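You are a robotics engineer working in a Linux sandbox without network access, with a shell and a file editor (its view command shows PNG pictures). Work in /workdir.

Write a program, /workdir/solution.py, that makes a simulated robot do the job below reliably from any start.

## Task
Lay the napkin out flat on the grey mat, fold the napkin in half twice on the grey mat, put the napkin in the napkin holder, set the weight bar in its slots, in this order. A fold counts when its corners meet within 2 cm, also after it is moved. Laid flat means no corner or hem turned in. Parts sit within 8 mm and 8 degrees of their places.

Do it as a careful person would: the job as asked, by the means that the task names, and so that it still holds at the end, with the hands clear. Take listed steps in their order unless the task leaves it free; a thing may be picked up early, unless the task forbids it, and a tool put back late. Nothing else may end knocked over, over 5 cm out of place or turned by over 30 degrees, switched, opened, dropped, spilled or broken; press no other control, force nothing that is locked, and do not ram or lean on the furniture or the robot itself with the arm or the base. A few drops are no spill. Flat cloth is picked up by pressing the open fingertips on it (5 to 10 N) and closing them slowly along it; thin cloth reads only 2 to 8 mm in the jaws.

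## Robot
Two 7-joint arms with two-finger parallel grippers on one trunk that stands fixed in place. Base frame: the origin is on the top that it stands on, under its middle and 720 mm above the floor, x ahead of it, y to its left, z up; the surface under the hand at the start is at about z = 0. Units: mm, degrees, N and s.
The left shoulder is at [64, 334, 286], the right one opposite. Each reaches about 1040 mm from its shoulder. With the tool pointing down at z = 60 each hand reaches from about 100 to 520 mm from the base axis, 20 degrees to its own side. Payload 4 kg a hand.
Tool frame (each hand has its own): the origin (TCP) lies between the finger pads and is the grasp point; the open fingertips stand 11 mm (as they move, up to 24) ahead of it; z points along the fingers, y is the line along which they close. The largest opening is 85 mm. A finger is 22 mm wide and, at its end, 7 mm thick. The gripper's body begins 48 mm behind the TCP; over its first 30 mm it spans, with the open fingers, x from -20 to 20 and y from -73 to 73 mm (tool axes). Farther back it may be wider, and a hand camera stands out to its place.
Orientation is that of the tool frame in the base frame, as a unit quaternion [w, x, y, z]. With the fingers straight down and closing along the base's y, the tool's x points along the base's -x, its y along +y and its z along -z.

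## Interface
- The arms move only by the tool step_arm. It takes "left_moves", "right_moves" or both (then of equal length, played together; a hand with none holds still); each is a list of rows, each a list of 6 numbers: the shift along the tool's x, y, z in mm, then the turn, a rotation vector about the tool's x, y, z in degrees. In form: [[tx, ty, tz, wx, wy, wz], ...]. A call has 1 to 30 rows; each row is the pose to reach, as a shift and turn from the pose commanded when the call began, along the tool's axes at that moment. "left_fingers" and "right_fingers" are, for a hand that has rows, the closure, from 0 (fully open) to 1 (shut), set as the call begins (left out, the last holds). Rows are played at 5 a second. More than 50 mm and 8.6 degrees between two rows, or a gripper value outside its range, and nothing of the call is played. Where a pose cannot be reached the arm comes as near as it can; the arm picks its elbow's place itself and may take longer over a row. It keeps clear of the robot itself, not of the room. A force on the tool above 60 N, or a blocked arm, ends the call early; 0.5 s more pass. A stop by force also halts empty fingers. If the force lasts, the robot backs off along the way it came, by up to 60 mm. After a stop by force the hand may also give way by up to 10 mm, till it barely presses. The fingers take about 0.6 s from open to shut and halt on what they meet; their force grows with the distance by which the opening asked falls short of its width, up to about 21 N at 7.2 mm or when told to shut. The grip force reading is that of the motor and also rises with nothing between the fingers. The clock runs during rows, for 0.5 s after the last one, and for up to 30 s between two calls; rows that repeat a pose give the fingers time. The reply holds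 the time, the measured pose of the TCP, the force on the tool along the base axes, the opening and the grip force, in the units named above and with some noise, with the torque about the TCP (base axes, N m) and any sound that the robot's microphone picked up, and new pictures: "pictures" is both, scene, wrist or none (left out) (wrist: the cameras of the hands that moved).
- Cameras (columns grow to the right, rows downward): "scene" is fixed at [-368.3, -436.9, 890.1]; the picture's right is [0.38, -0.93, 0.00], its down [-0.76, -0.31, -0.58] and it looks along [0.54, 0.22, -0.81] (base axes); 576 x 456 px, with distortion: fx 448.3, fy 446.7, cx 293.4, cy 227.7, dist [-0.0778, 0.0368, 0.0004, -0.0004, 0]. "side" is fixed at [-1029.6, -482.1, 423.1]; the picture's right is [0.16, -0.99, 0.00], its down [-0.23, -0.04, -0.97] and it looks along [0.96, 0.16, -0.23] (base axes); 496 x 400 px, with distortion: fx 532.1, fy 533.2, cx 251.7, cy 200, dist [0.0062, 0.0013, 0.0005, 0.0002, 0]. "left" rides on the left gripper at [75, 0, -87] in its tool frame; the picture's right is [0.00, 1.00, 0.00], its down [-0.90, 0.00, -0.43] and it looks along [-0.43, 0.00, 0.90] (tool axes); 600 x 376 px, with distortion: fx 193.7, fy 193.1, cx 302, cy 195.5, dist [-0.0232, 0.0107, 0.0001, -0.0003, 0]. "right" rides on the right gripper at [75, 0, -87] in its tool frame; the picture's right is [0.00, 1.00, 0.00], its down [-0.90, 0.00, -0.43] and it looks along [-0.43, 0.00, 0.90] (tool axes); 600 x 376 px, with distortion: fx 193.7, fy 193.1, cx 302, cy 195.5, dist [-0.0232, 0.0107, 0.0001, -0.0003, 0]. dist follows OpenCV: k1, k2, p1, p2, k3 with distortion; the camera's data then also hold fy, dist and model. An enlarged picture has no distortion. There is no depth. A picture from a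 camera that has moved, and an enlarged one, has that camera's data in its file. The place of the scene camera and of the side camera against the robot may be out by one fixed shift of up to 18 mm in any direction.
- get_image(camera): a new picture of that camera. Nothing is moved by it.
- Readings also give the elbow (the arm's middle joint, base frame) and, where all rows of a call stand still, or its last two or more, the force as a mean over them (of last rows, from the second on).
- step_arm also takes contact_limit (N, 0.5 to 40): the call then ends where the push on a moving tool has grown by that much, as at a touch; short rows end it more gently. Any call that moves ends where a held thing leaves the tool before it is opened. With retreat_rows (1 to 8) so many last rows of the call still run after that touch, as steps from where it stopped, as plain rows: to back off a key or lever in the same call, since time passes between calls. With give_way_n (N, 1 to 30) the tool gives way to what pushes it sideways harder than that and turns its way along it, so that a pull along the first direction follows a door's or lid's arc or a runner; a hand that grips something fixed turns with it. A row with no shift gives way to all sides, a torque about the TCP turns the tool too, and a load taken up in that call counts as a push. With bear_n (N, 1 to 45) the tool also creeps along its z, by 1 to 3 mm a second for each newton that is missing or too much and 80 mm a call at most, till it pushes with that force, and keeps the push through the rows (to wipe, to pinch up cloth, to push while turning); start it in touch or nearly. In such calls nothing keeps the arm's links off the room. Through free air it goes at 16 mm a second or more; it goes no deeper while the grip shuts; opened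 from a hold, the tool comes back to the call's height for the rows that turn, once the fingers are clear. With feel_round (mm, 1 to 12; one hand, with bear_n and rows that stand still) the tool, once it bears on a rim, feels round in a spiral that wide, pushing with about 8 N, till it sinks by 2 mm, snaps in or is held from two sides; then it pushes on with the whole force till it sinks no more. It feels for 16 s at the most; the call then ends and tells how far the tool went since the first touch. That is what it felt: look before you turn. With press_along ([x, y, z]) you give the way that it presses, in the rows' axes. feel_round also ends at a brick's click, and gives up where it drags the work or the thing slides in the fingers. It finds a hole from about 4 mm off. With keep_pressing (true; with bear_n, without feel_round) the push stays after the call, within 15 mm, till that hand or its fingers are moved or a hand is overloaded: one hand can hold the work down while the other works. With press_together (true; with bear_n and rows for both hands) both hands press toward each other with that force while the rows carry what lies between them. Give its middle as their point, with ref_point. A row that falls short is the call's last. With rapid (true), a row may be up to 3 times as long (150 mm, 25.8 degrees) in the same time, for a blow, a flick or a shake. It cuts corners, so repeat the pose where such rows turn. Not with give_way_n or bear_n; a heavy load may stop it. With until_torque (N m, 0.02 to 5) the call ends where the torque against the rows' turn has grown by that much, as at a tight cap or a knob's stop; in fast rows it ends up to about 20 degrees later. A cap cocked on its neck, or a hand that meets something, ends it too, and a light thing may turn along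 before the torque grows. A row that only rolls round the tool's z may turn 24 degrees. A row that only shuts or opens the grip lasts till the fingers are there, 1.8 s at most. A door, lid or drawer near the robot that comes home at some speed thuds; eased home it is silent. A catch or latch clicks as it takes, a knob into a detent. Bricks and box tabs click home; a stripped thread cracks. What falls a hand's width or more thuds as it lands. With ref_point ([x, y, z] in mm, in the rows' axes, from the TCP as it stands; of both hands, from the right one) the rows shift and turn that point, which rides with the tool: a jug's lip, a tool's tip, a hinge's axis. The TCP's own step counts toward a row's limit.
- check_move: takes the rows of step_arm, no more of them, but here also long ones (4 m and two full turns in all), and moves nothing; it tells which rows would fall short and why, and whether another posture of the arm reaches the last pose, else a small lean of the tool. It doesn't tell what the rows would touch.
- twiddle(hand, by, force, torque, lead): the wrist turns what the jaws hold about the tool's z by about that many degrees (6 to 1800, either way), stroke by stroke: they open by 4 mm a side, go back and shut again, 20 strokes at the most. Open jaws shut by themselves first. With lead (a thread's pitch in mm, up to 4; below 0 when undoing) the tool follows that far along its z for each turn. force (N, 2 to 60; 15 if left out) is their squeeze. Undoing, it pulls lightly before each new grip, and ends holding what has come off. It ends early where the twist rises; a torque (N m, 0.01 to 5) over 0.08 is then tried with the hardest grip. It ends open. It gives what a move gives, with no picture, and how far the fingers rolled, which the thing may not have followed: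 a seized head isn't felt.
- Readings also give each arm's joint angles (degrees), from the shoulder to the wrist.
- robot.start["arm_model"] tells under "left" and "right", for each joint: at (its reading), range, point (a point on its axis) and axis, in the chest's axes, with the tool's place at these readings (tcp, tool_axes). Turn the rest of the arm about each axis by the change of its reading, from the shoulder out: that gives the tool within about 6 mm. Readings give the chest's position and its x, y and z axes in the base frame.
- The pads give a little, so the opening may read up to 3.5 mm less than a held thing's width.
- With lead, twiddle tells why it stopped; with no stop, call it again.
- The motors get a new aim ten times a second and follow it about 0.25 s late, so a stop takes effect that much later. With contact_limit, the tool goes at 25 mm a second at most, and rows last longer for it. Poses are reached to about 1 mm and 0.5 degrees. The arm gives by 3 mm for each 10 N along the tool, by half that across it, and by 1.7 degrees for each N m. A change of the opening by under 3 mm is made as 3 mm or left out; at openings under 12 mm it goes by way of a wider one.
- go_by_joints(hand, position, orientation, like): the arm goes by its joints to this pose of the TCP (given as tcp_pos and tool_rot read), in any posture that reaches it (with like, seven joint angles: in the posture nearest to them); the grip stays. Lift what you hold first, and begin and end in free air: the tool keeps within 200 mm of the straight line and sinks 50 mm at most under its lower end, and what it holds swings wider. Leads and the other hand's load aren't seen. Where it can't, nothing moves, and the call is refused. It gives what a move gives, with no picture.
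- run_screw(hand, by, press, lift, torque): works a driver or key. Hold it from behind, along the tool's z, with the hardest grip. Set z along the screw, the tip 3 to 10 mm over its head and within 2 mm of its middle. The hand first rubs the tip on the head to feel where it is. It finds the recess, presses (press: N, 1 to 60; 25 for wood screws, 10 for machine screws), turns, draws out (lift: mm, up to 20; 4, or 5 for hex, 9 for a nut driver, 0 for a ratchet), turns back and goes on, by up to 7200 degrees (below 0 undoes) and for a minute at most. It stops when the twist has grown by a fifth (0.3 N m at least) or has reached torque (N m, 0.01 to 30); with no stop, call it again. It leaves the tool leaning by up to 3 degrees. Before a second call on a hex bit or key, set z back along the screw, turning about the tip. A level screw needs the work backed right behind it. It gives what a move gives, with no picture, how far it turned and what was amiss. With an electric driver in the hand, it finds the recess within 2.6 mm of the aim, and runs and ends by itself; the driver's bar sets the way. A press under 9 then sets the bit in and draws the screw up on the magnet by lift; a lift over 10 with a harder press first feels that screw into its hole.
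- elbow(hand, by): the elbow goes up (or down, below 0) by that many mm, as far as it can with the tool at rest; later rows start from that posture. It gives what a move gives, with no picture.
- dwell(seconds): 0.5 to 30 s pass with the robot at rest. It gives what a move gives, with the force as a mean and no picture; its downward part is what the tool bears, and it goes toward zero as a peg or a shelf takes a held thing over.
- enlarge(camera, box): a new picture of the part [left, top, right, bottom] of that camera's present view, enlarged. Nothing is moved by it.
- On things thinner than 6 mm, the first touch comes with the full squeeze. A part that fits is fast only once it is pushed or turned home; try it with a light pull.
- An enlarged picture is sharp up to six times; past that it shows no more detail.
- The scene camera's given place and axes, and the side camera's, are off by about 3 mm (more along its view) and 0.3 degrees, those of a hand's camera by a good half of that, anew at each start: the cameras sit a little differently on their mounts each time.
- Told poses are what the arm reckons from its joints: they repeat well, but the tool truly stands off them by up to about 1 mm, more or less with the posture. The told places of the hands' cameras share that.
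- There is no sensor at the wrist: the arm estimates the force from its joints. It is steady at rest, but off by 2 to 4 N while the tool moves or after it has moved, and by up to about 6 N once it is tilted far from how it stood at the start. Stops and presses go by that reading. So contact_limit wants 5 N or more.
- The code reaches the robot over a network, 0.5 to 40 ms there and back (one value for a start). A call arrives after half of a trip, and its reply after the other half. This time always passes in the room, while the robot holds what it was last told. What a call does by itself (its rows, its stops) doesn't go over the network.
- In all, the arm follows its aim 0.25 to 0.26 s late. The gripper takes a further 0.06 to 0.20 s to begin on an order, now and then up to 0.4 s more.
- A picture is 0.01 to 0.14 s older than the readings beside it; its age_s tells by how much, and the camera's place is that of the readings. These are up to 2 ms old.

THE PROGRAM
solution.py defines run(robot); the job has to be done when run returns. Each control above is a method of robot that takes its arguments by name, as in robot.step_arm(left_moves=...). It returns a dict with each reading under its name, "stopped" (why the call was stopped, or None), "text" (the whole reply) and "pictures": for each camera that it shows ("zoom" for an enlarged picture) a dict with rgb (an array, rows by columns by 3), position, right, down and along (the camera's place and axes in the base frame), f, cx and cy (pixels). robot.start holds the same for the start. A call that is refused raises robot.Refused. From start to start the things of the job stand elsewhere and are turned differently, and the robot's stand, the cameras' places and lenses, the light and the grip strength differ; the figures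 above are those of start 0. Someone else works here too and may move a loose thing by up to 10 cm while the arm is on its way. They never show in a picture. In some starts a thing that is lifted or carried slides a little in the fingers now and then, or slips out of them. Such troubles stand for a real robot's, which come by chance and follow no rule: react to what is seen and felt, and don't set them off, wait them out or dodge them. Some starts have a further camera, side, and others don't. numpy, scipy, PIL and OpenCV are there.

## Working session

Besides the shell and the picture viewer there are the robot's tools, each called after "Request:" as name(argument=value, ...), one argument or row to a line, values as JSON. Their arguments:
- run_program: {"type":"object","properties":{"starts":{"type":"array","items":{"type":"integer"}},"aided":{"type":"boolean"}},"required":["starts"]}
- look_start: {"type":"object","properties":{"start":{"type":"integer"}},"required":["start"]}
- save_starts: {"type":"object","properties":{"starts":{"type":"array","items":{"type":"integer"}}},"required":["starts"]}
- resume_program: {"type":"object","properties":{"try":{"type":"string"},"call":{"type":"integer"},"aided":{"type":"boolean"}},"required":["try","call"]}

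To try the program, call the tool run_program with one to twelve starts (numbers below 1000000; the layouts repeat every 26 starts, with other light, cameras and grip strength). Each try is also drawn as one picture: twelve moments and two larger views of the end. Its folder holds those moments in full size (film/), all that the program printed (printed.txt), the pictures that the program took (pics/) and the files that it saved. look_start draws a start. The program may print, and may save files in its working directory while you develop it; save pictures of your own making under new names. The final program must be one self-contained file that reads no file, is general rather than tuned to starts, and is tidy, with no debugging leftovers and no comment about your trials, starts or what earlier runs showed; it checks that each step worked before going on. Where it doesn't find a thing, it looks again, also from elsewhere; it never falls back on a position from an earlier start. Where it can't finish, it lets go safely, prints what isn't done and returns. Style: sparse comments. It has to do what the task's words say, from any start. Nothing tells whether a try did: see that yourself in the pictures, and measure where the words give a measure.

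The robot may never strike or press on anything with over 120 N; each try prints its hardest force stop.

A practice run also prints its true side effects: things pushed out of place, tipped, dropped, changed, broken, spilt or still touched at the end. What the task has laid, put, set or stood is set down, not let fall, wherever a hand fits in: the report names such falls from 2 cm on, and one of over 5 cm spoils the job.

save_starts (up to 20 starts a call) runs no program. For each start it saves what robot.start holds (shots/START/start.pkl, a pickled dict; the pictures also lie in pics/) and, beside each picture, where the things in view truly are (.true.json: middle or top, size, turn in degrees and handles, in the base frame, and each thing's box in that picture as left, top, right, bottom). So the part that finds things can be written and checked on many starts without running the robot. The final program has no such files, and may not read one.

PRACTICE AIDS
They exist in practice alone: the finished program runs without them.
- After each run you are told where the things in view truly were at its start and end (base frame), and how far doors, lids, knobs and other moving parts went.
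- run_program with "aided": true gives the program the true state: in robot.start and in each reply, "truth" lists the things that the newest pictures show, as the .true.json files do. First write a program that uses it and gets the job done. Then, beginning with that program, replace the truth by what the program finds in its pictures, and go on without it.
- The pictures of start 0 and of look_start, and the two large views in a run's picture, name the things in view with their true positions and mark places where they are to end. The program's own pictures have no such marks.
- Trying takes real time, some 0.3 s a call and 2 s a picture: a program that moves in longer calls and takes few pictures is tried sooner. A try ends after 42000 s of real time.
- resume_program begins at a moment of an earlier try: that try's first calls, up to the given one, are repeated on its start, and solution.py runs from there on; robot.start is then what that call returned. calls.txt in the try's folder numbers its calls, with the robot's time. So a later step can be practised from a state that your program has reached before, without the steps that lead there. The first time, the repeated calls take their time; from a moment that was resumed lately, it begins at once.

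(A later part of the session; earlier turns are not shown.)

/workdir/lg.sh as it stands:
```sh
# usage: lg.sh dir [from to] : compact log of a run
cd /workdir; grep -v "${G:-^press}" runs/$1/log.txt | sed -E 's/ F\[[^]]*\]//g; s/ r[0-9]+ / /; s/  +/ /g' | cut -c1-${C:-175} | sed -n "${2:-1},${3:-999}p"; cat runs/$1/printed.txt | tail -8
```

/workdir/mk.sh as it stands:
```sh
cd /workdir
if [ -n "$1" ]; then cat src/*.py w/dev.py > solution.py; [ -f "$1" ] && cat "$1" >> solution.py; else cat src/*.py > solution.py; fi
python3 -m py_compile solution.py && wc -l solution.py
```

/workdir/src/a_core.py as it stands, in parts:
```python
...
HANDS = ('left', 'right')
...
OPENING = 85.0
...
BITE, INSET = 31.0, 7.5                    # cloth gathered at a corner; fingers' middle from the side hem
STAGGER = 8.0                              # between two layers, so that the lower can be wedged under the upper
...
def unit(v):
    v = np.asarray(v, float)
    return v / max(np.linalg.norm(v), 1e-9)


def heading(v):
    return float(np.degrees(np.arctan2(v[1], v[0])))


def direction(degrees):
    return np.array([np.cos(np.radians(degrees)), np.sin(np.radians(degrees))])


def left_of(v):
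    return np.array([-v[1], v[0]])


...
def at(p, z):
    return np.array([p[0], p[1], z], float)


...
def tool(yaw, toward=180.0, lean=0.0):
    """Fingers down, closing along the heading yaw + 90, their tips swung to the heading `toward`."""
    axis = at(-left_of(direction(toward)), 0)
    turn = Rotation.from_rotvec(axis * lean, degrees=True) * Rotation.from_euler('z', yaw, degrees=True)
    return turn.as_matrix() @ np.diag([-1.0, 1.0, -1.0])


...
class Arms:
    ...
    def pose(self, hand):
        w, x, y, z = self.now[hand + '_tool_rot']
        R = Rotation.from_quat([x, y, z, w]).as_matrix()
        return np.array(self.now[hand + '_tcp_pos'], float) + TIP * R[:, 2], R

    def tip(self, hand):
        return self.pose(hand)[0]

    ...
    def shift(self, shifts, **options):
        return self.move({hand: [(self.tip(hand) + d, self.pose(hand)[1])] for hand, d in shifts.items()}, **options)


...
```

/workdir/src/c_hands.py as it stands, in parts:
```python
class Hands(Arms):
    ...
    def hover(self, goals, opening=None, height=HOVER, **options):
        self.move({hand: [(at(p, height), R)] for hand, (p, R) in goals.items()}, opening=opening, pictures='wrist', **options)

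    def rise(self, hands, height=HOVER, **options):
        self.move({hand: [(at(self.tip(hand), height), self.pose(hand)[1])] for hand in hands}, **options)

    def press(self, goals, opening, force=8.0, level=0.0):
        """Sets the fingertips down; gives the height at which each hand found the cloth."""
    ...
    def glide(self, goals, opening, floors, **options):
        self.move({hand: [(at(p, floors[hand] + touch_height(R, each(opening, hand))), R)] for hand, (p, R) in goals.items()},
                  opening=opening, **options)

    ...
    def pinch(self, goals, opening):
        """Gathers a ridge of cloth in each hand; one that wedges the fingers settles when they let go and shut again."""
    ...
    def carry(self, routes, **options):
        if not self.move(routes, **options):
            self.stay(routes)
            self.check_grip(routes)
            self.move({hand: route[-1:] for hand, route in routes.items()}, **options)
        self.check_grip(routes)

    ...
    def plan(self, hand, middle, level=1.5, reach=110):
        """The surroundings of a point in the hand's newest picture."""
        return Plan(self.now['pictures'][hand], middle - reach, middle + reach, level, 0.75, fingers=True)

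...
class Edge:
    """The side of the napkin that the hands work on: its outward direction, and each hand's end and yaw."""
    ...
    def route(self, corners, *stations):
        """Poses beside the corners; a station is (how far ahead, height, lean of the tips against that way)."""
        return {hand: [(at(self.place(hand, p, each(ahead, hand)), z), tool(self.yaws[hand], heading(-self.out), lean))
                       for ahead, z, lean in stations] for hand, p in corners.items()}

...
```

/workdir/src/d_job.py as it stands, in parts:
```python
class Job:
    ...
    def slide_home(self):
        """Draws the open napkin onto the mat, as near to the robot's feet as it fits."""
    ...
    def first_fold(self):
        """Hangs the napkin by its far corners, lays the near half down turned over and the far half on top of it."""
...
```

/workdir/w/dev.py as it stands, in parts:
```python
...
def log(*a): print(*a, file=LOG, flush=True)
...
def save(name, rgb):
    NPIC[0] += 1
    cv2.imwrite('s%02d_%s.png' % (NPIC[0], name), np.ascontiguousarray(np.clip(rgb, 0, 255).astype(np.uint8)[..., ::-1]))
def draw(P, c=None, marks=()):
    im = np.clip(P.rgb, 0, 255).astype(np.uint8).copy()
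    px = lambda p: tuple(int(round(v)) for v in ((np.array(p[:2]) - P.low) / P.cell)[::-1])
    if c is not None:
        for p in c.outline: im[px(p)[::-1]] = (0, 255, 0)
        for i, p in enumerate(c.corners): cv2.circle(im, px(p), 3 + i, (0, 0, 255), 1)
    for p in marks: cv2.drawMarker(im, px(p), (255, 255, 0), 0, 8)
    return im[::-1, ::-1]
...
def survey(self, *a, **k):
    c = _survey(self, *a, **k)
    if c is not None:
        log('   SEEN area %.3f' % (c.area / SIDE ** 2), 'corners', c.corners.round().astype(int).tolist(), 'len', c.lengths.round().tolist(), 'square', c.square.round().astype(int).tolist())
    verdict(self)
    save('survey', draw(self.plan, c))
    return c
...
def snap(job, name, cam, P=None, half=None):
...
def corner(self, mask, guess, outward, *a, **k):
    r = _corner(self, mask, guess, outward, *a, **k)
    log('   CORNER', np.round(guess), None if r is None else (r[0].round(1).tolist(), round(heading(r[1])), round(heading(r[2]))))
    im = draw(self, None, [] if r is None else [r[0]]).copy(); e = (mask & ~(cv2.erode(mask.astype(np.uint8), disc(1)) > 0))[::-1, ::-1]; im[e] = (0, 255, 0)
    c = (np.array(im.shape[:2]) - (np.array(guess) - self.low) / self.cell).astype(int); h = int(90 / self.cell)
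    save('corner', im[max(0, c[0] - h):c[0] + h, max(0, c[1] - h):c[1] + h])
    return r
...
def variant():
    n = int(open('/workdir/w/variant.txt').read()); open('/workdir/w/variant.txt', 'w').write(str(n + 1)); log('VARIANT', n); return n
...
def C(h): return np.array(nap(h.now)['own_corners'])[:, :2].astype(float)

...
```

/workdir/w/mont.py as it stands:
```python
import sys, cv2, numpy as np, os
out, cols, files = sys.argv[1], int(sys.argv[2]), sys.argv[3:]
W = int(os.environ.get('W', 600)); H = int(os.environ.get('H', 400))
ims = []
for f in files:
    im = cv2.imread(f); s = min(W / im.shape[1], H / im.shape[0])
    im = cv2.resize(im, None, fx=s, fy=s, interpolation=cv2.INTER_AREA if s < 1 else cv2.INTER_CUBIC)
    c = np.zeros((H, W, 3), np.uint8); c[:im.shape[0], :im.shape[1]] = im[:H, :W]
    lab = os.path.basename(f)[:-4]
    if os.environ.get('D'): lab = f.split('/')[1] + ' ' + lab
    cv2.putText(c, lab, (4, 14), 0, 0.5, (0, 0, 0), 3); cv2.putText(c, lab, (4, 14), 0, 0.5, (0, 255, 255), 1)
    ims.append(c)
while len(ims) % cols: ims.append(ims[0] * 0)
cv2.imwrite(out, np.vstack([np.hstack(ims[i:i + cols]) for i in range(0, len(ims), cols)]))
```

```bash
cd /workdir; for d in $(ls runs | tail -2); do G=xx sh lg.sh $d; done; W=250 H=250 python3 w/mont.py w/m0.png 8 $(for d in $(ls runs | tail -2); do ls runs/$d/s[0-9]*.png | tail -7; echo runs/$d/s01*.png; done)
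```

```text
VARIANT 0
run:12 t67.5 l[433,75,356] w2.5 r[434,-287,357] w2.0 | [[465,89,30],[465,-290,30],[437,-295,341],[439,80,340]] 0.11 371.0
run:14 t70.8 l[191,74,149] w2.5 r[192,-288,148] w2.0 | [[414,87,9],[418,-287,7],[190,-296,132],[192,79,133]] 0.63 163.0
run:4 t72.4 l[282,73,125] w2.5 r[282,-287,126] w2.0 | [[414,87,9],[418,-287,6],[285,-295,110],[287,78,109]] 0.52 140.0
 CORNER [406. 82.] ([416.5, 87.0], 180, -93)
 CORNER [ 406. -296.] ([424.4, -286.0], 92, -175)
run:4 t74.5 l[331,90,82] w2.5 r[339,-274,81] w2.0 | [[415,87,8],[417,-287,6],[342,-282,65],[336,95,67]] 0.47 97.0
 CORNER [416. 87.] ([415.8, 87.3], 180, -92)
 CORNER [ 424. -286.] ([421.7, -286.5], 90, -176)
run:3 t75.9 l[363,90,30] w2.5 r[369,-273,31] w2.0 | [[415,87,8],[417,-287,6],[374,-281,15],[369,96,14]] 0.46 45.0
 CORNER [416. 87.] None
press:2 t77.6 l[371,89,4] w2.5 r[377,-272,4] w2.0 | [[415,87,10],[417,-288,5],[392,-281,2],[387,94,2]] 0.46 30.0
press:2 t78.5 l[371,89,2] w2.5 r[377,-272,3] w2.0 | [[416,87,6],[417,-288,5],[392,-281,1],[388,94,1]] 0.46 29.0
run:1 t79.2 l[371,89,2] w2.5 r[377,-272,3] w2.0 | [[416,87,6],[417,-288,5],[392,-281,1],[388,94,1]] 0.46 29.0
 CORNER [416. 87.] None
run:1 t80.5 l[377,89,2] w13.2 r[384,-272,3] w13.2 | [[419,87,7],[418,-287,3],[404,-280,2],[399,94,1]] 0.46 29.0
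run:1 t81.7 l[381,89,2] w22.4 r[388,-273,3] w22.4 | [[421,87,0],[419,-287,1],[413,-279,2],[407,94,1]] 0.46 27.0
run:1 t82.9 l[386,90,1] w30.5 r[391,-273,2] w30.5 | [[422,87,0],[417,-288,1],[417,-277,1],[417,94,1]] 0.46 25.0
run:1 t84.1 l[389,90,0] w37.5 r[396,-273,3] w36.7 | [[423,87,0],[417,-288,1],[417,-276,2],[421,94,1]] 0.47 23.0
rise:2 t85.0 l[389,91,74] w37.5 r[395,-273,75] w36.4 | [[422,87,1],[417,-288,1],[417,-276,2],[420,94,1]] 0.46 29.0
hover:2 t86.4 l[391,81,109] w85.1 r[397,-247,111] w85.1 | [[422,87,1],[417,-288,1],[417,-276,2],[420,94,1]] 0.46 29.0
survey:7 t88.5 l[330,131,388] w85.1 r[401,-520,250] w85.1 | [[422,87,1],[417,-288,1],[417,-276,2],[420,94,1]] 0.46 29.0
 LOCATE MAT z0 score 0.38 [ 181.5 -181.3] -0.50
 SEEN area 0.453 corners [[234, 78], [256, -299], [413, -281], [419, 85]] len [377.0, 159.0, 366.0, 185.0] square [[232, 84], [259, -306], [413, -281], [419, 94]]
 TRUE folds 0 open 0.46 top 29.0 mid [335.0, -100.0, 4.0] d03 7 d12 12 spread 382.0 [[422,87,1],[417,-288,1],[417,-276,2],[420,94,1]]
VARIANT 1
run:12 t67.5 l[433,75,356] w2.5 r[434,-287,357] w2.0 | [[462,90,30],[465,-289,29],[438,-295,341],[438,80,341]] 0.11 371.0
run:14 t70.8 l[192,73,149] w2.5 r[191,-288,149] w2.0 | [[415,86,9],[417,-289,6],[189,-297,132],[194,78,133]] 0.63 163.0
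run:4 t72.3 l[281,74,125] w2.5 r[282,-287,126] w2.0 | [[415,86,9],[417,-289,6],[285,-296,110],[289,79,110]] 0.51 141.0
 CORNER [406. 82.] ([416.6, 86.1], 180, -92)
 CORNER [ 406. -296.] ([422.8, -288.3], 90, -177)
run:4 t73.9 l[332,88,82] w2.5 r[338,-274,81] w2.0 | [[415,86,8],[416,-289,6],[341,-283,65],[339,93,68]] 0.47 97.0
 CORNER [417. 86.] ([415.4, 86.0], 179, -90)
 CORNER [ 423. -288.] ([421.5, -288.1], 90, -177)
run:3 t75.4 l[363,87,30] w2.5 r[358,-275,47] w2.0 | [[415,86,8],[416,-289,6],[371,-283,38],[377,93,21]] 0.46 61.0
 TEXT right hand out of reach, approached as far as the arm can: row 3 (row 3: joint 4 at its end (1 is at the shoulder); short by 20.0 mm and 7.0 degrees)
 CORNER [415. 86.] ([417.7, 86.7], -179, -94)
 CORNER [ 422. -288.] ([422.1, -287.2], 91, -176)
press:3 t76.3 l[367,88,30] w2.5 r[361,-274,46] w2.0 | [[415,86,8],[416,-289,6],[374,-282,37],[380,93,20]] 0.46 60.0
 TEXT right hand out of reach, approached as far as the arm can: row 1 (row 1: joint 4 at its end (1 is at the shoulder); short by 10.0 mm and 3.0 degrees)
press:2 t77.2 l[368,88,26] w2.5 r[361,-274,45] w2.0 | [[415,86,8],[416,-289,6],[374,-282,36],[381,93,16]] 0.46 59.0
press:2 t78.1 l[370,88,21] w2.5 r[361,-274,42] w2.0 | [[415,86,8],[416,-289,6],[374,-282,33],[384,93,12]] 0.46 56.0
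press:2 t79.0 l[372,88,19] w2.5 r[362,-274,41] w2.0 | [[415,86,8],[416,-289,6],[375,-282,32],[385,93,9]] 0.46 55.0
press:2 t79.9 l[373,88,13] w2.5 r[362,-274,38] w2.0 | [[415,86,9],[416,-289,6],[375,-282,29],[386,93,3]] 0.46 52.0
press:2 t80.8 l[374,88,10] w2.5 r[364,-274,34] w2.0 | [[415,86,10],[416,-289,6],[377,-282,24],[389,93,1]] 0.46 48.0
run:3 t82.0 l[370,88,8] w2.5 r[376,-274,32] w2.0 | [[415,87,10],[416,-289,6],[384,-282,18],[386,93,1]] 0.46 46.0
run:1 t82.7 l[370,88,8] w2.5 r[376,-274,32] w2.0 | [[415,87,10],[416,-289,6],[384,-282,17],[386,93,1]] 0.46 46.0
 CORNER [415. 86.] None
run:1 t84.0 l[377,88,8] w13.2 r[383,-274,31] w13.2 | [[416,87,10],[416,-289,7],[401,-282,15],[387,93,1]] 0.46 38.0
run:1 t85.2 l[382,88,7] w22.4 r[387,-273,32] w22.1 | [[416,87,10],[417,-289,4],[440,-274,1],[387,93,1]] 0.48 28.0
run:1 t86.4 l[385,89,7] w30.5 r[393,-275,31] w30.0 | [[416,87,10],[417,-289,4],[440,-274,1],[386,93,1]] 0.48 28.0
run:1 t87.6 l[389,88,7] w37.2 r[394,-274,31] w37.2 | [[416,87,8],[417,-289,4],[440,-274,1],[386,93,1]] 0.48 29.0
rise:2 t88.5 l[388,88,75] w37.2 r[394,-274,76] w37.2 | [[416,87,10],[417,-289,4],[440,-274,1],[386,93,1]] 0.48 29.0
hover:1 t89.7 l[391,81,109] w85.1 r[397,-248,110] w85.1 | [[416,87,10],[417,-289,4],[440,-274,1],[386,93,1]] 0.48 29.0
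survey:7 t91.8 l[331,133,387] w85.1 r[401,-520,249] w85.1 | [[416,87,10],[417,-289,4],[440,-274,1],[386,93,1]] 0.48 29.0
 LOCATE MAT z0 score 0.36 [ 181.5 -181.3] -0.25
 SEEN area 0.463 corners [[232, 74], [257, -306], [431, -276], [413, 84]] len [382.0, 177.0, 360.0, 182.0] square [[230, 80], [257, -307], [436, -288], [415, 86]]
 TRUE folds 0 open 0.48 top 29.0 mid [335.0, -101.0, 3.0] d03 32 d12 28 spread 383.3 [[416,87,10],[417,-289,4],[440,-274,1],[386,93,1]]
```

View /workdir/w/m0.png

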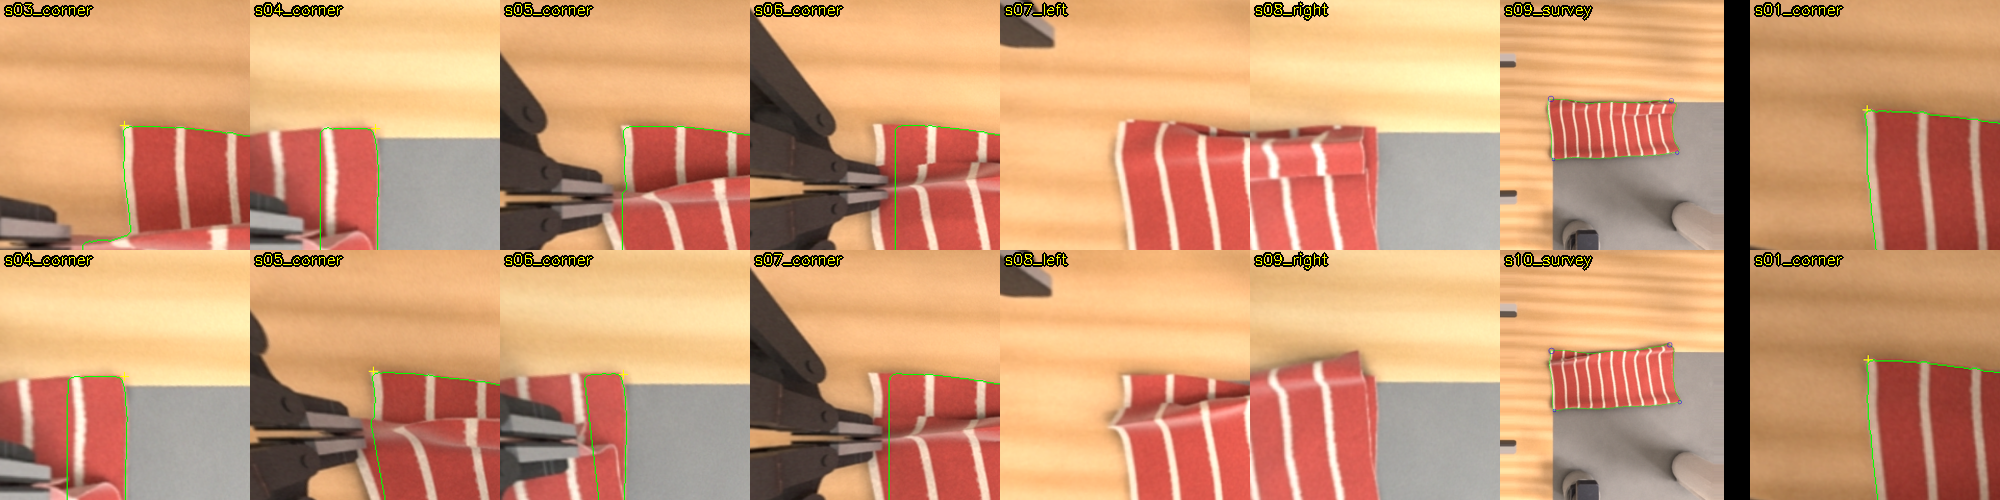

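```bash
cd /workdir; ls runs/108_start15/film runs/108_start15/pics | head -50; python3 - <<'E'
import cv2,glob,numpy as np
fs=sorted(glob.glob('/workdir/runs/108_start15/film/*'))
print(cv2.imread(fs[0]).shape)
E
W=660 H=520 python3 w/mont.py w/m0.png 3 $(ls runs/108_start15/film/* | tail -5) runs/108_start15/s09*.png
```

```text
runs/108_start15/film:
00_46s.png
01_55s.png
02_55s.png
03_64s.png
04_71s.png
05_71s.png
06_76s.png
07_76s.png
08_82s.png
09_88s.png
10_88s.png
11_88s.png

runs/108_start15/pics:
048_left.json
048_left.png
048_right.json
048_right.png
049_left.json
049_left.png
049_right.json
049_right.png
050_left.json
050_left.png
050_right.json
050_right.png
054_left.json
054_left.png
054_right.json
054_right.png
061_left.json
061_left.png
061_right.json
061_right.png
064_zoom.json
064_zoom.png
(400, 640, 3)
```

View /workdir/w/m0.png

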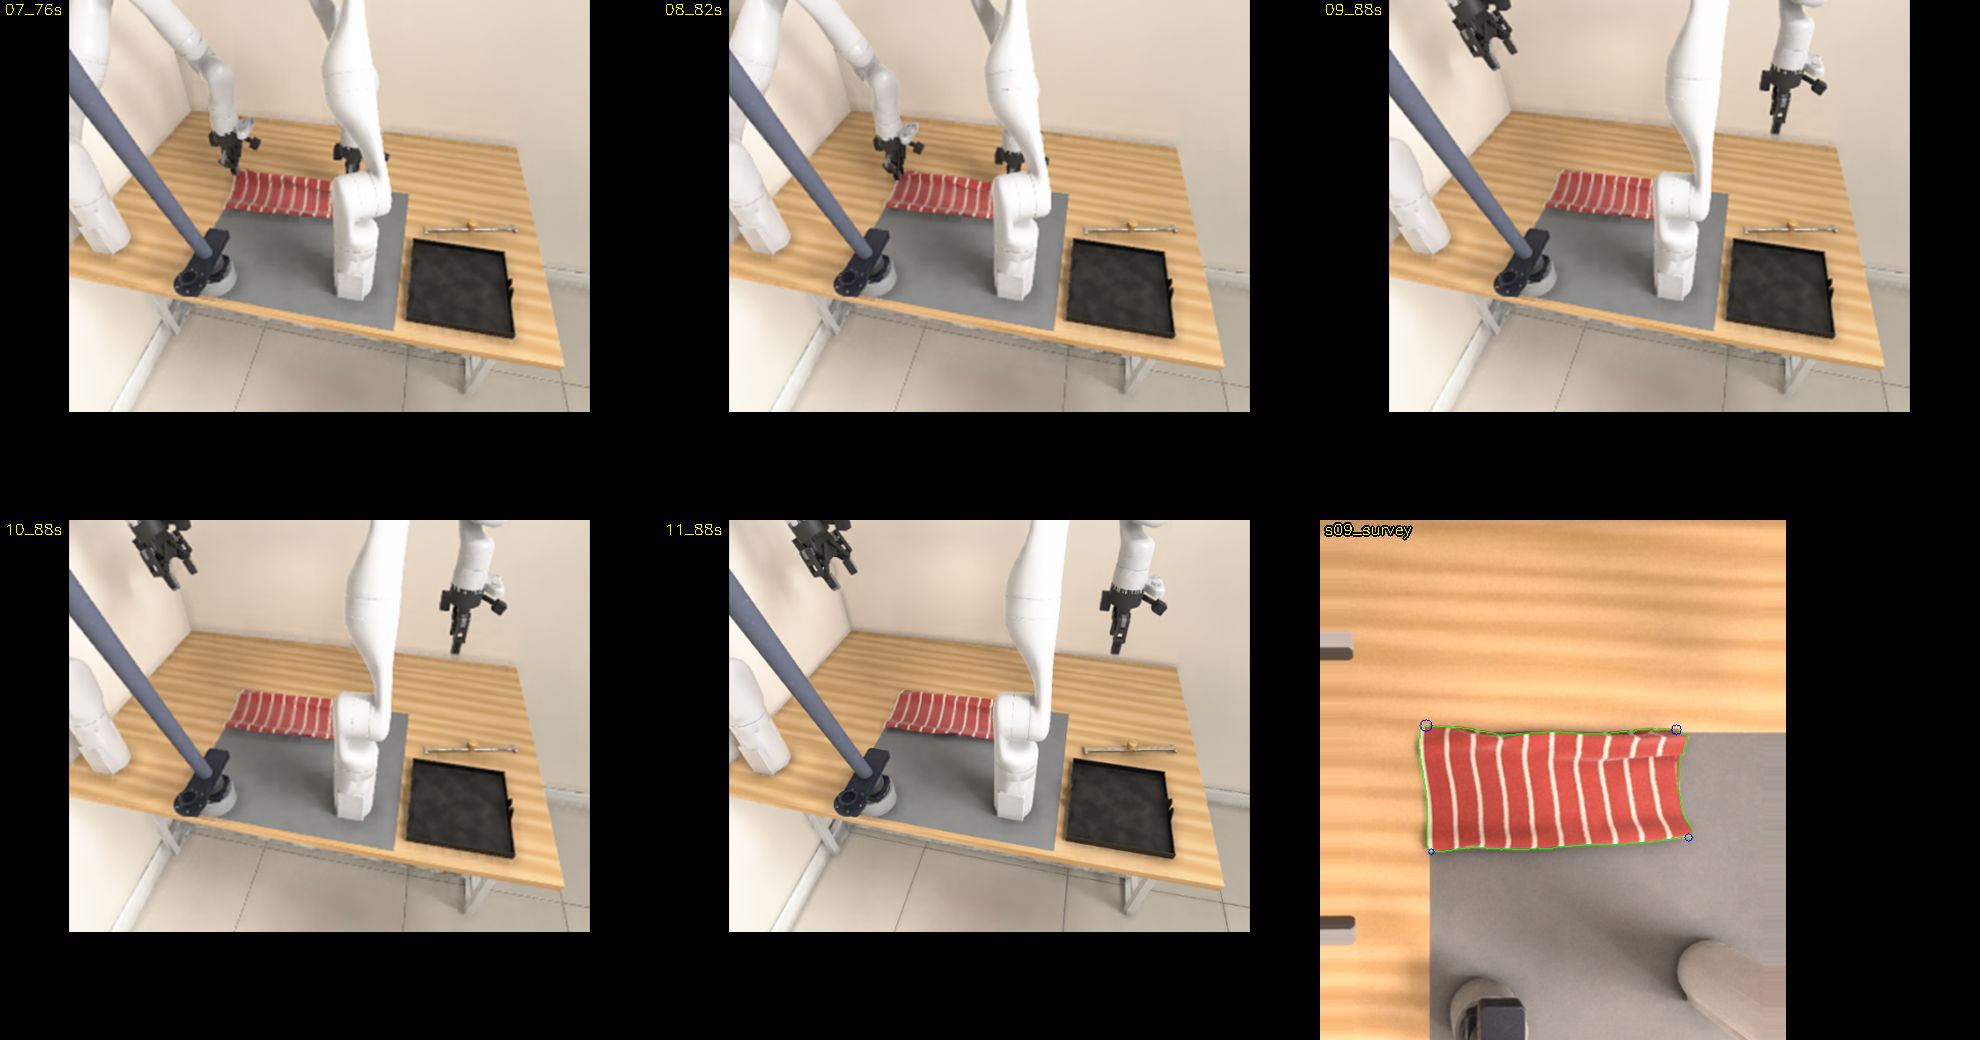

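```bash
cd /workdir; python3 - <<'E'
import re,glob,numpy as np,json
for f in sorted(glob.glob('runs/*/log.txt')):
    last=None; out=[]
    for l in open(f):
        m=re.search(r'\| (\[\[.*\]\]) ([\d.]+) ([\d.]+)',l)
        if not m: continue
        c=np.array(json.loads(m.group(1)),float); o=float(m.group(2))
        if o<0.98: continue
        d=lambda i,j: np.linalg.norm(c[i,:2]-c[j,:2])
        s=(d(0,2)-d(1,3))/2**.5
        if last is None or abs(s-last)>1.5: out.append('%s:%.1f'%(l.split()[0][:10],s)); last=s
    if out: print(f[5:-8],' '.join(out)[:200])
E
```

```text
016_start12 drag:3:5.0
017_start12 slide:4:1.1 slide:3:-1.5
018_start12 run:1:-1.5 trial:1:1.4
019_start12 run:1:-1.5
020_start12 survey:1:-1.5
021_start12 survey:1:-1.5 pull_out:6:0.5
022_start12 survey:1:-0.5
023_start12 survey:1:-0.5
040_start12 survey:1:-1.5
063_start12 survey:1:-1.5
077_start12 survey:1:-1.5
104_start7 shake_out::11.0 drag:8:5.6
105_start7 survey:13:6.6
106_start1 shake_out::5.0
106_start15 shake_out::7.1
106_start2 shake_out::5.4 drag:8:3.5
107_start15 survey:13:6.6
```

```bash
cd /workdir; for d in 040_start12 063_start12 077_start12; do echo $d; grep -E "\| \[\[" runs/$d/log.txt | grep -v ^press | sed -E 's/ F\[[^]]*\]//g; s/ r[0-9]+ / /; s/  +/ /g' | cut -c1-150 | head -12; done; sh lg.sh 106_start15 | grep -E "shake_out|plough|pinch" | head -8
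```

```text
040_start12
survey:1 t60.5 l[330,131,387] w85.2 r[421,-559,269] w84.8 | [[48,83,1],[54,-284,1],[423,-286,1],[426,91,2]] 0.99 8.0
hover:12 t63.7 l[411,83,75] w36.4 r[408,-277,75] w36.0 | [[48,83,1],[54,-284,1],[423,-286,1],[426,91,2]] 0.99 8.0
pinch:1 t67.0 l[413,82,1] w2.0 r[414,-279,1] w1.6 | [[67,89,1],[66,-283,1],[412,-284,0],[413,88,0]] 0.96 15.0
run:3 t68.3 l[402,84,38] w2.0 r[403,-279,39] w1.6 | [[67,89,1],[66,-283,1],[402,-284,38],[403,89,37]] 0.91 53.0
run:11 t71.0 l[436,66,372] w2.0 r[435,-290,372] w1.6 | [[452,75,25],[465,-292,28],[435,-296,371],[436,71,371]] 0.11 385.0
run:15 t75.3 l[171,66,139] w2.0 r[171,-292,140] w1.6 | [[412,74,1],[403,-298,1],[170,-296,140],[171,71,138]] 0.66 153.0
run:6 t77.1 l[290,67,109] w2.0 r[290,-291,110] w1.6 | [[412,74,1],[403,-298,1],[289,-295,109],[291,72,109]] 0.52 124.0
run:7 t79.8 l[379,67,13] w2.0 r[382,-289,12] w1.6 | [[414,74,1],[405,-297,1],[381,-294,11],[380,73,12]] 0.5 27.0
run:1 t81.2 l[379,67,13] w60.0 r[382,-289,12] w60.0 | [[414,74,1],[405,-298,1],[389,-293,11],[400,73,3]] 0.51 15.0
run:3 t82.4 l[379,67,78] w60.0 r[382,-289,77] w60.0 | [[414,74,1],[405,-298,1],[389,-293,11],[400,73,3]] 0.51 15.0
survey:12 t85.4 l[330,131,388] w85.2 r[422,-561,268] w85.2 | [[414,74,1],[405,-298,1],[389,-293,11],[400,73,3]] 0.51 15.0
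063_start12
survey:1 t60.5 l[330,131,388] w85.2 r[421,-560,268] w84.8 | [[48,83,1],[54,-284,1],[423,-286,1],[426,91,2]] 0.99 8.0
hover:12 t65.2 l[411,83,74] w36.4 r[408,-278,76] w36.0 | [[48,83,1],[54,-284,1],[423,-286,1],[426,91,2]] 0.99 8.0
pinch:1 t69.6 l[413,84,1] w1.6 r[409,-279,1] w2.0 | [[67,89,1],[67,-282,1],[409,-284,1],[414,88,0]] 0.96 16.0
first_fold:3 t70.7 l[403,85,38] w1.6 r[400,-279,38] w2.0 | [[67,89,1],[67,-282,1],[400,-284,38],[404,89,37]] 0.93 53.0
first_fold:11 t73.4 l[434,72,373] w1.6 r[433,-286,372] w2.0 | [[445,80,26],[471,-290,28],[433,-291,371],[435,76,373]] 0.14 386.0
first_fold:15 t77.0 l[167,72,140] w1.6 r[168,-286,140] w2.0 | [[409,79,1],[402,-295,1],[168,-292,139],[168,75,139]] 0.67 153.0
first_fold:6 t78.8 l[288,72,110] w1.6 r[289,-286,109] w2.0 | [[409,79,1],[402,-295,1],[289,-291,109],[289,75,109]] 0.51 124.0
lay_on:7 t80.8 l[378,72,16] w1.6 r[371,-288,15] w2.0 | [[410,79,1],[402,-295,1],[372,-293,15],[378,76,16]] 0.49 30.0
lay_on:1 t82.3 l[377,72,16] w85.2 r[371,-288,16] w85.2 | [[410,79,1],[403,-295,1],[385,-295,1],[399,76,2]] 0.5 16.0
rise:1 t83.0 l[378,72,46] w85.2 r[372,-287,46] w85.2 | [[410,79,1],[403,-295,1],[385,-295,1],[399,76,2]] 0.5 16.0
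one_finger:1 t84.4 l[346,73,45] w20.0 r[340,-287,45] w20.0 | [[410,79,1],[403,-295,1],[385,-295,1],[399,76,2]] 0.5 16.0
one_finger:1 t87.4 l[356,72,2] w40.0 r[350,-288,2] w40.0 | [[410,79,1],[406,-294,1],[389,-295,0],[403,75,2]] 0.5 16.0
077_start12
survey:1 t60.5 l[330,131,387] w85.2 r[421,-559,269] w84.8 | [[48,83,1],[54,-284,1],[423,-286,1],[426,91,2]] 0.99 8.0
hover:12 t65.5 l[411,84,75] w36.4 r[408,-279,76] w36.0 | [[48,83,1],[54,-284,1],[423,-286,1],[426,91,2]] 0.99 8.0
squeeze:1 t69.8 l[414,83,1] w2.0 r[410,-279,1] w2.0 | [[69,92,1],[65,-278,1],[410,-284,1],[414,87,0]] 0.96 15.0
plough:3 t70.9 l[403,84,37] w2.0 r[400,-279,38] w2.0 | [[69,92,1],[65,-278,1],[400,-284,38],[403,88,37]] 0.93 52.0
double:11 t73.8 l[434,71,373] w2.0 r[434,-285,372] w2.0 | [[434,78,25],[459,-291,27],[434,-290,372],[434,76,372]] 0.13 386.0
double:15 t77.3 l[168,71,140] w1.6 r[169,-286,139] w2.0 | [[408,80,1],[400,-293,1],[169,-291,139],[168,75,139]] 0.67 152.0
double:6 t79.0 l[290,72,110] w1.6 r[289,-286,109] w2.0 | [[408,80,1],[400,-293,1],[290,-290,109],[290,75,109]] 0.51 123.0
lay_on:7 t81.1 l[378,62,17] w1.6 r[370,-297,16] w2.0 | [[408,80,1],[401,-294,1],[370,-302,16],[378,66,16]] 0.5 30.0
lay_on:1 t82.6 l[378,62,17] w85.2 r[370,-297,17] w85.2 | [[408,80,1],[402,-294,1],[382,-302,1],[395,66,3]] 0.5 17.0
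rise:1 t83.5 l[377,61,45] w85.2 r[370,-297,46] w85.2 | [[408,80,1],[402,-294,1],[382,-302,1],[395,66,3]] 0.5 17.0
one_finger:1 t84.8 l[345,60,45] w20.0 r[337,-297,45] w20.4 | [[408,80,1],[402,-294,1],[382,-302,1],[395,66,3]] 0.5 17.0
one_finger:1 t87.9 l[356,61,2] w40.0 r[348,-297,2] w40.4 | [[406,81,1],[407,-292,1],[394,-300,1],[394,68,1]] 0.5 16.0
pinch:1 t26.0 l[348,149,1] w2.0 r[360,-200,1] w2.0 | [[349,156,1],[360,-205,1],[599,-207,2],[632,163,2]] 0.84 16.0
plough:3 t27.9 l[356,150,37] w2.0 r[368,-200,38] w2.0 | [[357,157,37],[367,-204,38],[599,-207,2],[631,162,2]] 0.82 53.0
shake_out:12 t31.5 l[525,89,400] w2.0 r[526,-271,399] w2.0 | [[525,97,400],[526,-275,399],[539,-283,54],[530,87,56]] 0.09 414.0
shake_out:20 t36.0 l[182,92,40] w2.0 r[182,-271,38] w2.0 | [[183,99,40],[182,-274,39],[517,-285,1],[520,90,4]] 0.94 52.0
shake_out:1 t37.4 l[182,92,40] w50.4 r[182,-271,38] w50.4 | [[146,101,1],[145,-278,1],[517,-285,1],[520,90,4]] 1.0 6.0
shake_out:2 t38.4 l[213,92,99] w50.4 r[213,-271,98] w50.4 | [[146,101,1],[145,-278,1],[517,-285,1],[520,90,4]] 1.0 6.0
pinch:1 t59.9 l[416,68,0] w2.0 r[402,-291,1] w2.0 | [[74,98,1],[59,-281,1],[401,-300,0],[417,71,1]] 0.97 16.0
plough:3 t61.0 l[406,70,37] w2.0 r[392,-291,38] w2.0 | [[74,98,1],[59,-281,1],[391,-299,36],[407,73,36]] 0.94 51.0
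```

```bash
cd /workdir
cat >> w/dev.py <<'E'
def shear(h):
    c = C(h); d = lambda i, j: np.linalg.norm(c[i] - c[j])
    log('   SHEAR %.1f' % ((d(0, 2) - d(1, 3)) / 2 ** .5), 'sides', [round(d(i, (i + 1) % 4)) for i in range(4)])
E
cat > w/e1.py <<'E'
def run(robot):
    self = Job(robot); hands = self.hands
    cloth = self.survey(); shear(hands)
    way = unit(cloth.square[3] - cloth.square[1])
    starts = {'left': (cloth.square[3] - 22 * way, tool(0)), 'right': (cloth.square[1] + 22 * way, tool(0, 222, 34))}
    hands.hover(starts, 0)
    floors = hands.press(starts, 0)
    for d in (6, 12, 18, 24):
        hands.glide({'left': (starts['left'][0] + d * way, tool(0)), 'right': starts['right']}, 0, floors, pace=4)
        shear(hands)
    snap(self, 'pulled', 'scene', at(cloth.centre, 0), 330)
    hands.shift({hand: -70 * hands.pose(hand)[1][:, 2] for hand in HANDS}); shear(hands)
    self.survey(); self.slide_home(); shear(hands); self.survey()
E
sh mk.sh w/e1.py
```

```text
956 solution.py
```

Request:
resume_program(
  try="106_start15",
  call=25,
  aided=true,
)

```text
start 15: the program ran to its end; ended at 81 s after 24 calls; force stops 0; side effects: none; picture: runs/110_start15/film.png
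truly, at the start (base frame, mm): napkin middle [253.0, -35.0, 11.0], its own corners [[91.0, 86.0, 1.0], [154.0, -182.0, 1.0], [311.0, -185.0, 3.0], [283.0, 127.0, 2.0]], 54% lying open; grey mat top [182.0, -180.0, 0.0], turned -90.0 degrees; napkin holder top [100.0, -580.0, 4.0], turned -90.0 degrees; weight bar middle [294.0, -616.0, 17.0], turned -77.0 degrees
truly, at the end (base frame, mm): napkin middle [240.0, -96.0, 1.0], its own corners [[55.0, 95.0, 1.0], [44.0, -277.0, 1.0], [416.0, -282.0, 1.0], [427.0, 94.0, 4.0]], 98% lying open; grey mat top [182.0, -180.0, 0.0], turned -90.0 degrees; napkin holder top [100.0, -580.0, 4.0], turned -90.0 degrees; weight bar middle [294.0, -616.0, 17.0], turned -77.0 degrees; napkin holder middle [100.0, -580.0, 21.0], turned -90.0 degrees
```

```bash
cd /workdir; d=$(ls runs | tail -1); grep -v ^press runs/$d/log.txt | cut -c1-190; W=450 H=450 python3 w/mont.py w/m0.png 4 runs/$d/s[0-9]*.png
```

```text
survey:13        t50.3 r4 l[330,131,384] F[-1,1,-1] w85.1 r[400,-520,248] F[0,0,0] w85.1 | [[145,101,1],[145,-279,1],[517,-285,1],[520,90,4]] 1.0 5.0
   LOCATE MAT z0 score 0.25 [ 181.5 -180.9] -0.25
   SEEN area 0.975 corners [[149, 100], [146, -275], [509, -281], [516, 88]] len [375.0, 363.0, 369.0, 368.0] square [[145, 103], [143, -281], [511, -283], [518, 90]]
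   TRUE folds 0 open 1.0 top 5.0 mid [335.0, -95.0, 1.0] d03 375 d12 372 spread 536.1 [[145,101,1],[145,-279,1],[517,-285,1],[520,90,4]]
   SHEAR 7.1 sides [380, 372, 375, 375]
hover:13         t55.3 r10 l[501,75,74] F[0,0,0] w0.0 r[159,-265,74] F[1,2,1] w0.0 | [[145,101,1],[145,-279,1],[517,-285,1],[520,90,4]] 1.0 5.0
run:2            t60.1 r20 l[507,78,1] F[-1,-1,6] w0.0 r[158,-266,6] F[0,4,8] w0.0 | [[148,101,1],[143,-280,1],[518,-285,1],[524,93,1]] 1.0 4.0
   SHEAR 1.1 sides [381, 375, 378, 376]
run:2            t61.0 r21 l[511,83,1] F[-2,-1,6] w0.0 r[158,-265,6] F[0,1,7] w0.0 | [[151,102,1],[144,-279,1],[521,-283,1],[528,98,1]] 1.0 4.0
   SHEAR -2.9 sides [381, 377, 381, 377]
run:2            t61.9 r24 l[515,87,1] F[-2,-2,6] w0.0 r[159,-265,6] F[-1,1,7] w0.0 | [[156,102,1],[145,-278,1],[522,-278,1],[532,103,1]] 1.0 4.0
   SHEAR -10.9 sides [380, 377, 381, 376]
run:2            t62.8 r26 l[519,92,1] F[-2,-2,6] w0.0 r[159,-265,6] F[0,1,6] w0.0 | [[160,101,1],[146,-278,1],[522,-273,1],[536,107,1]] 0.98 4.0
   SHEAR -19.5 sides [379, 376, 380, 376]
run:2            t64.6 r29 l[519,94,66] F[-1,1,0] w0.0 r[188,-240,62] F[-1,0,-1] w0.0 | [[160,102,1],[154,-274,1],[524,-272,1],[530,104,3]] 0.97 5.0
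   SHEAR -8.0 sides [376, 370, 376, 370]
survey:13        t67.7 r31 l[331,131,388] F[0,0,1] w85.1 r[401,-520,250] F[2,2,0] w84.8 | [[160,102,1],[154,-274,1],[524,-272,1],[530,104,3]] 0.97 5.0
   SEEN area 0.951 corners [[162, 98], [156, -274], [518, -268], [526, 103]] len [372.0, 362.0, 371.0, 363.0] square [[161, 103], [151, -279], [518, -270], [528, 107]]
   TRUE folds 0 open 0.97 top 5.0 mid [345.0, -88.0, 1.0] d03 370 d12 370 spread 533.2 [[160,102,1],[154,-274,1],[524,-272,1],[530,104,3]]
hover:13         t71.8 r35 l[192,72,75] F[0,1,-2] w0.0 r[186,-247,74] F[2,-1,0] w0.0 | [[160,102,1],[154,-274,1],[524,-272,1],[530,104,3]] 0.97 5.0
drag:8           t76.8 r46 l[87,64,5] F[1,0,8] w0.0 r[70,-248,7] F[3,1,9] w0.0 | [[58,94,1],[42,-275,1],[416,-282,1],[428,94,3]] 0.97 6.0
drag:2           t77.8 r48 l[115,64,66] F[0,0,-1] w0.0 r[98,-222,63] F[0,2,1] w0.0 | [[55,95,1],[44,-277,1],[416,-282,1],[427,94,4]] 0.98 6.0
   SHEAR -8.0 sides [372, 372, 376, 372]
survey:13        t81.3 r50 l[330,132,388] F[0,1,-1] w84.8 r[401,-519,250] F[0,3,1] w85.1 | [[55,95,1],[44,-277,1],[416,-282,1],[427,94,4]] 0.98 6.0
   SEEN area 0.953 corners [[60, 92], [46, -276], [408, -280], [425, 91]] len [369.0, 363.0, 371.0, 365.0] square [[54, 95], [41, -282], [412, -282], [427, 96]]
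   TRUE folds 0 open 0.98 top 6.0 mid [240.0, -96.0, 1.0] d03 372 d12 372 spread 533.2 [[55,95,1],[44,-277,1],[416,-282,1],[427,94,4]]
```

View /workdir/w/m0.png

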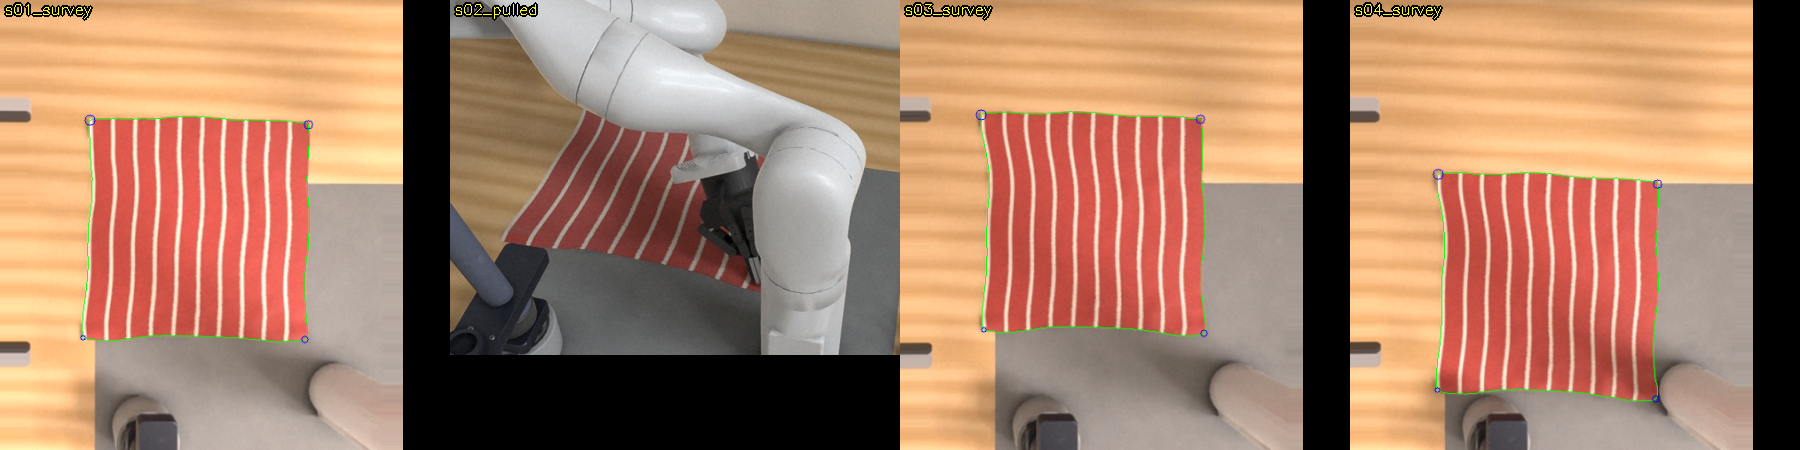

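```bash
cd /workdir; tail -4 runs/110_start15/calls.txt
cat > w/take.py <<'E'
def take(self, edge, guesses, ahead, opening):
    hands, goals = self.hands, {}
    hands.hover(edge.goals(guesses, ahead + 15), opening)
    for hand, guess in guesses.items():
        corner, *hems = hands.corner(hand, guess, edge.out + edge.sides[hand])
        across, along = sorted(hems, key=lambda hem: abs(hem @ edge.out))
        turn = np.clip(heading((-across @ edge.sides[hand], across @ edge.out)), -15, 15)
        turn *= np.sign(left_of(edge.out) @ edge.sides[hand])
        out = direction(heading(edge.out) + turn)
        goals[hand] = (corner + ahead * out + INSET * direction(heading(-edge.sides[hand]) + turn), tool(edge.yaws[hand] + turn))
    hands.pinch(goals, opening)
    span = np.linalg.norm(hands.tip('left') - hands.tip('right')) + 2 * INSET
    hands.carry({hand: [(hands.tip(hand) + at(-10 * edge.out, 40), tool(edge.yaws[hand]))] for hand in HANDS}, pace=20)
    return span
E
cat w/take.py > w/e1.py; cat >> w/e1.py <<'E'
def run(robot):
    self = Job(robot); hands = self.hands; v = variant()
    cloth = self.survey()
    if v == 1:
        self.even_hems = lambda edge, corners: (hands.hover(edge.goals(corners, -25, {'left': 5, 'right': 40}), OPENING, 110), [save(h, draw(hands.plan(h, corners[h], 2.5))) for h in HANDS])
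        self.first_fold(); self.survey(); return
    span = take(self, Edge(cloth.far, left_of(cloth.far), dict.fromkeys(HANDS, heading(cloth.far) + 90)), {'left': cloth.square[3], 'right': cloth.square[2]}, -31.2, 42)
    half = (span + 3) / 2
    edge = Edge(direction(0), direction(90), dict.fromkeys(HANDS, 90))
    hem = np.array([400, -102])
    corners = {hand: hem + side * half for hand, side in edge.sides.items()}
    hands.carry(edge.route(corners, (-8, 160, 0), (-8, 285, 0), (27, 356, 0)), pace=35)
    hands.carry(edge.route(corners, (2, 321, 0), (-58, 297, 0), (-148, 217, 12), (-222, 142, 22)), pace=28)
    hands.carry(edge.route(corners, (-177, 143, 12), (-125, 115, 0)), pace=28, pictures='wrist')
    for station in ((-85, 72, 0), (-52, 30, 0)):
        corners = edge.corners(hands, corners)
        middle = (corners['left'][1] + corners['right'][1]) / 2 + STAGGER
        aims = {hand: np.array([p[0], middle]) + half * edge.sides[hand] for hand, p in corners.items()}
        hands.carry(edge.route(aims, station), pace=22, pictures='wrist')
    floors = hands.press(edge.goals(aims, -46), 0, 7.0, 2.0)
    for opening in (13, 22, 30, 37):
        hands.glide(edge.goals(aims, -46 + opening / 2), opening, floors)
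    hands.rise(HANDS)
    hands.hover(edge.goals(corners, -25, {'left': 5, 'right': 40}), OPENING, 110)
    for h in HANDS: save(h, draw(hands.plan(h, corners[h], 2.5)))
    self.survey()
E
echo 0 > w/variant.txt; sh mk.sh w/e1.py
```

```text
46 76.8 s step_arm
47 77.8 s step_arm
48 81.3 s step_arm
49 81.3 s enlarge
983 solution.py
```

Request:
resume_program(
  try="110_start15",
  call=48,
  aided=true,
)

```text
start 15: the program ran to its end; ended at 119 s after 23 calls; force stops 0; side effects: none; picture: runs/111_start15/film.png
truly, at the start (base frame, mm): napkin middle [253.0, -35.0, 11.0], its own corners [[91.0, 86.0, 1.0], [154.0, -182.0, 1.0], [311.0, -185.0, 3.0], [283.0, 127.0, 2.0]], 54% lying open; grey mat top [182.0, -180.0, 0.0], turned -90.0 degrees; napkin holder top [100.0, -580.0, 4.0], turned -90.0 degrees; weight bar middle [294.0, -616.0, 17.0], turned -77.0 degrees
truly, at the end (base frame, mm): napkin middle [339.0, -95.0, 3.0], its own corners [[430.0, 88.0, 1.0], [427.0, -279.0, 8.0], [410.0, -274.0, 7.0], [423.0, 96.0, 1.0]], 48% lying open; grey mat top [182.0, -180.0, 0.0], turned -90.0 degrees; napkin holder top [100.0, -580.0, 4.0], turned -90.0 degrees; weight bar middle [294.0, -616.0, 17.0], turned -77.0 degrees; napkin holder middle [100.0, -580.0, 21.0], turned -90.0 degrees
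```

Request:
resume_program(
  try="110_start15",
  call=48,
  aided=true,
)

```text
start 15: the program ran to its end; ended at 108 s after 18 calls; force stops 0; side effects: none; picture: runs/112_start15/film.png
truly, at the start (base frame, mm): napkin middle [253.0, -35.0, 11.0], its own corners [[91.0, 86.0, 1.0], [154.0, -182.0, 1.0], [311.0, -185.0, 3.0], [283.0, 127.0, 2.0]], 54% lying open; grey mat top [182.0, -180.0, 0.0], turned -90.0 degrees; napkin holder top [100.0, -580.0, 4.0], turned -90.0 degrees; weight bar middle [294.0, -616.0, 17.0], turned -77.0 degrees
truly, at the end (base frame, mm): napkin middle [322.0, -109.0, 2.0], its own corners [[416.0, 78.0, 2.0], [416.0, -297.0, 8.0], [410.0, -286.0, 6.0], [397.0, 82.0, 3.0]], 50% lying open; grey mat top [182.0, -180.0, 0.0], turned -90.0 degrees; napkin holder top [100.0, -580.0, 4.0], turned -90.0 degrees; weight bar middle [294.0, -616.0, 17.0], turned -77.0 degrees; napkin holder middle [100.0, -580.0, 21.0], turned -90.0 degrees
```

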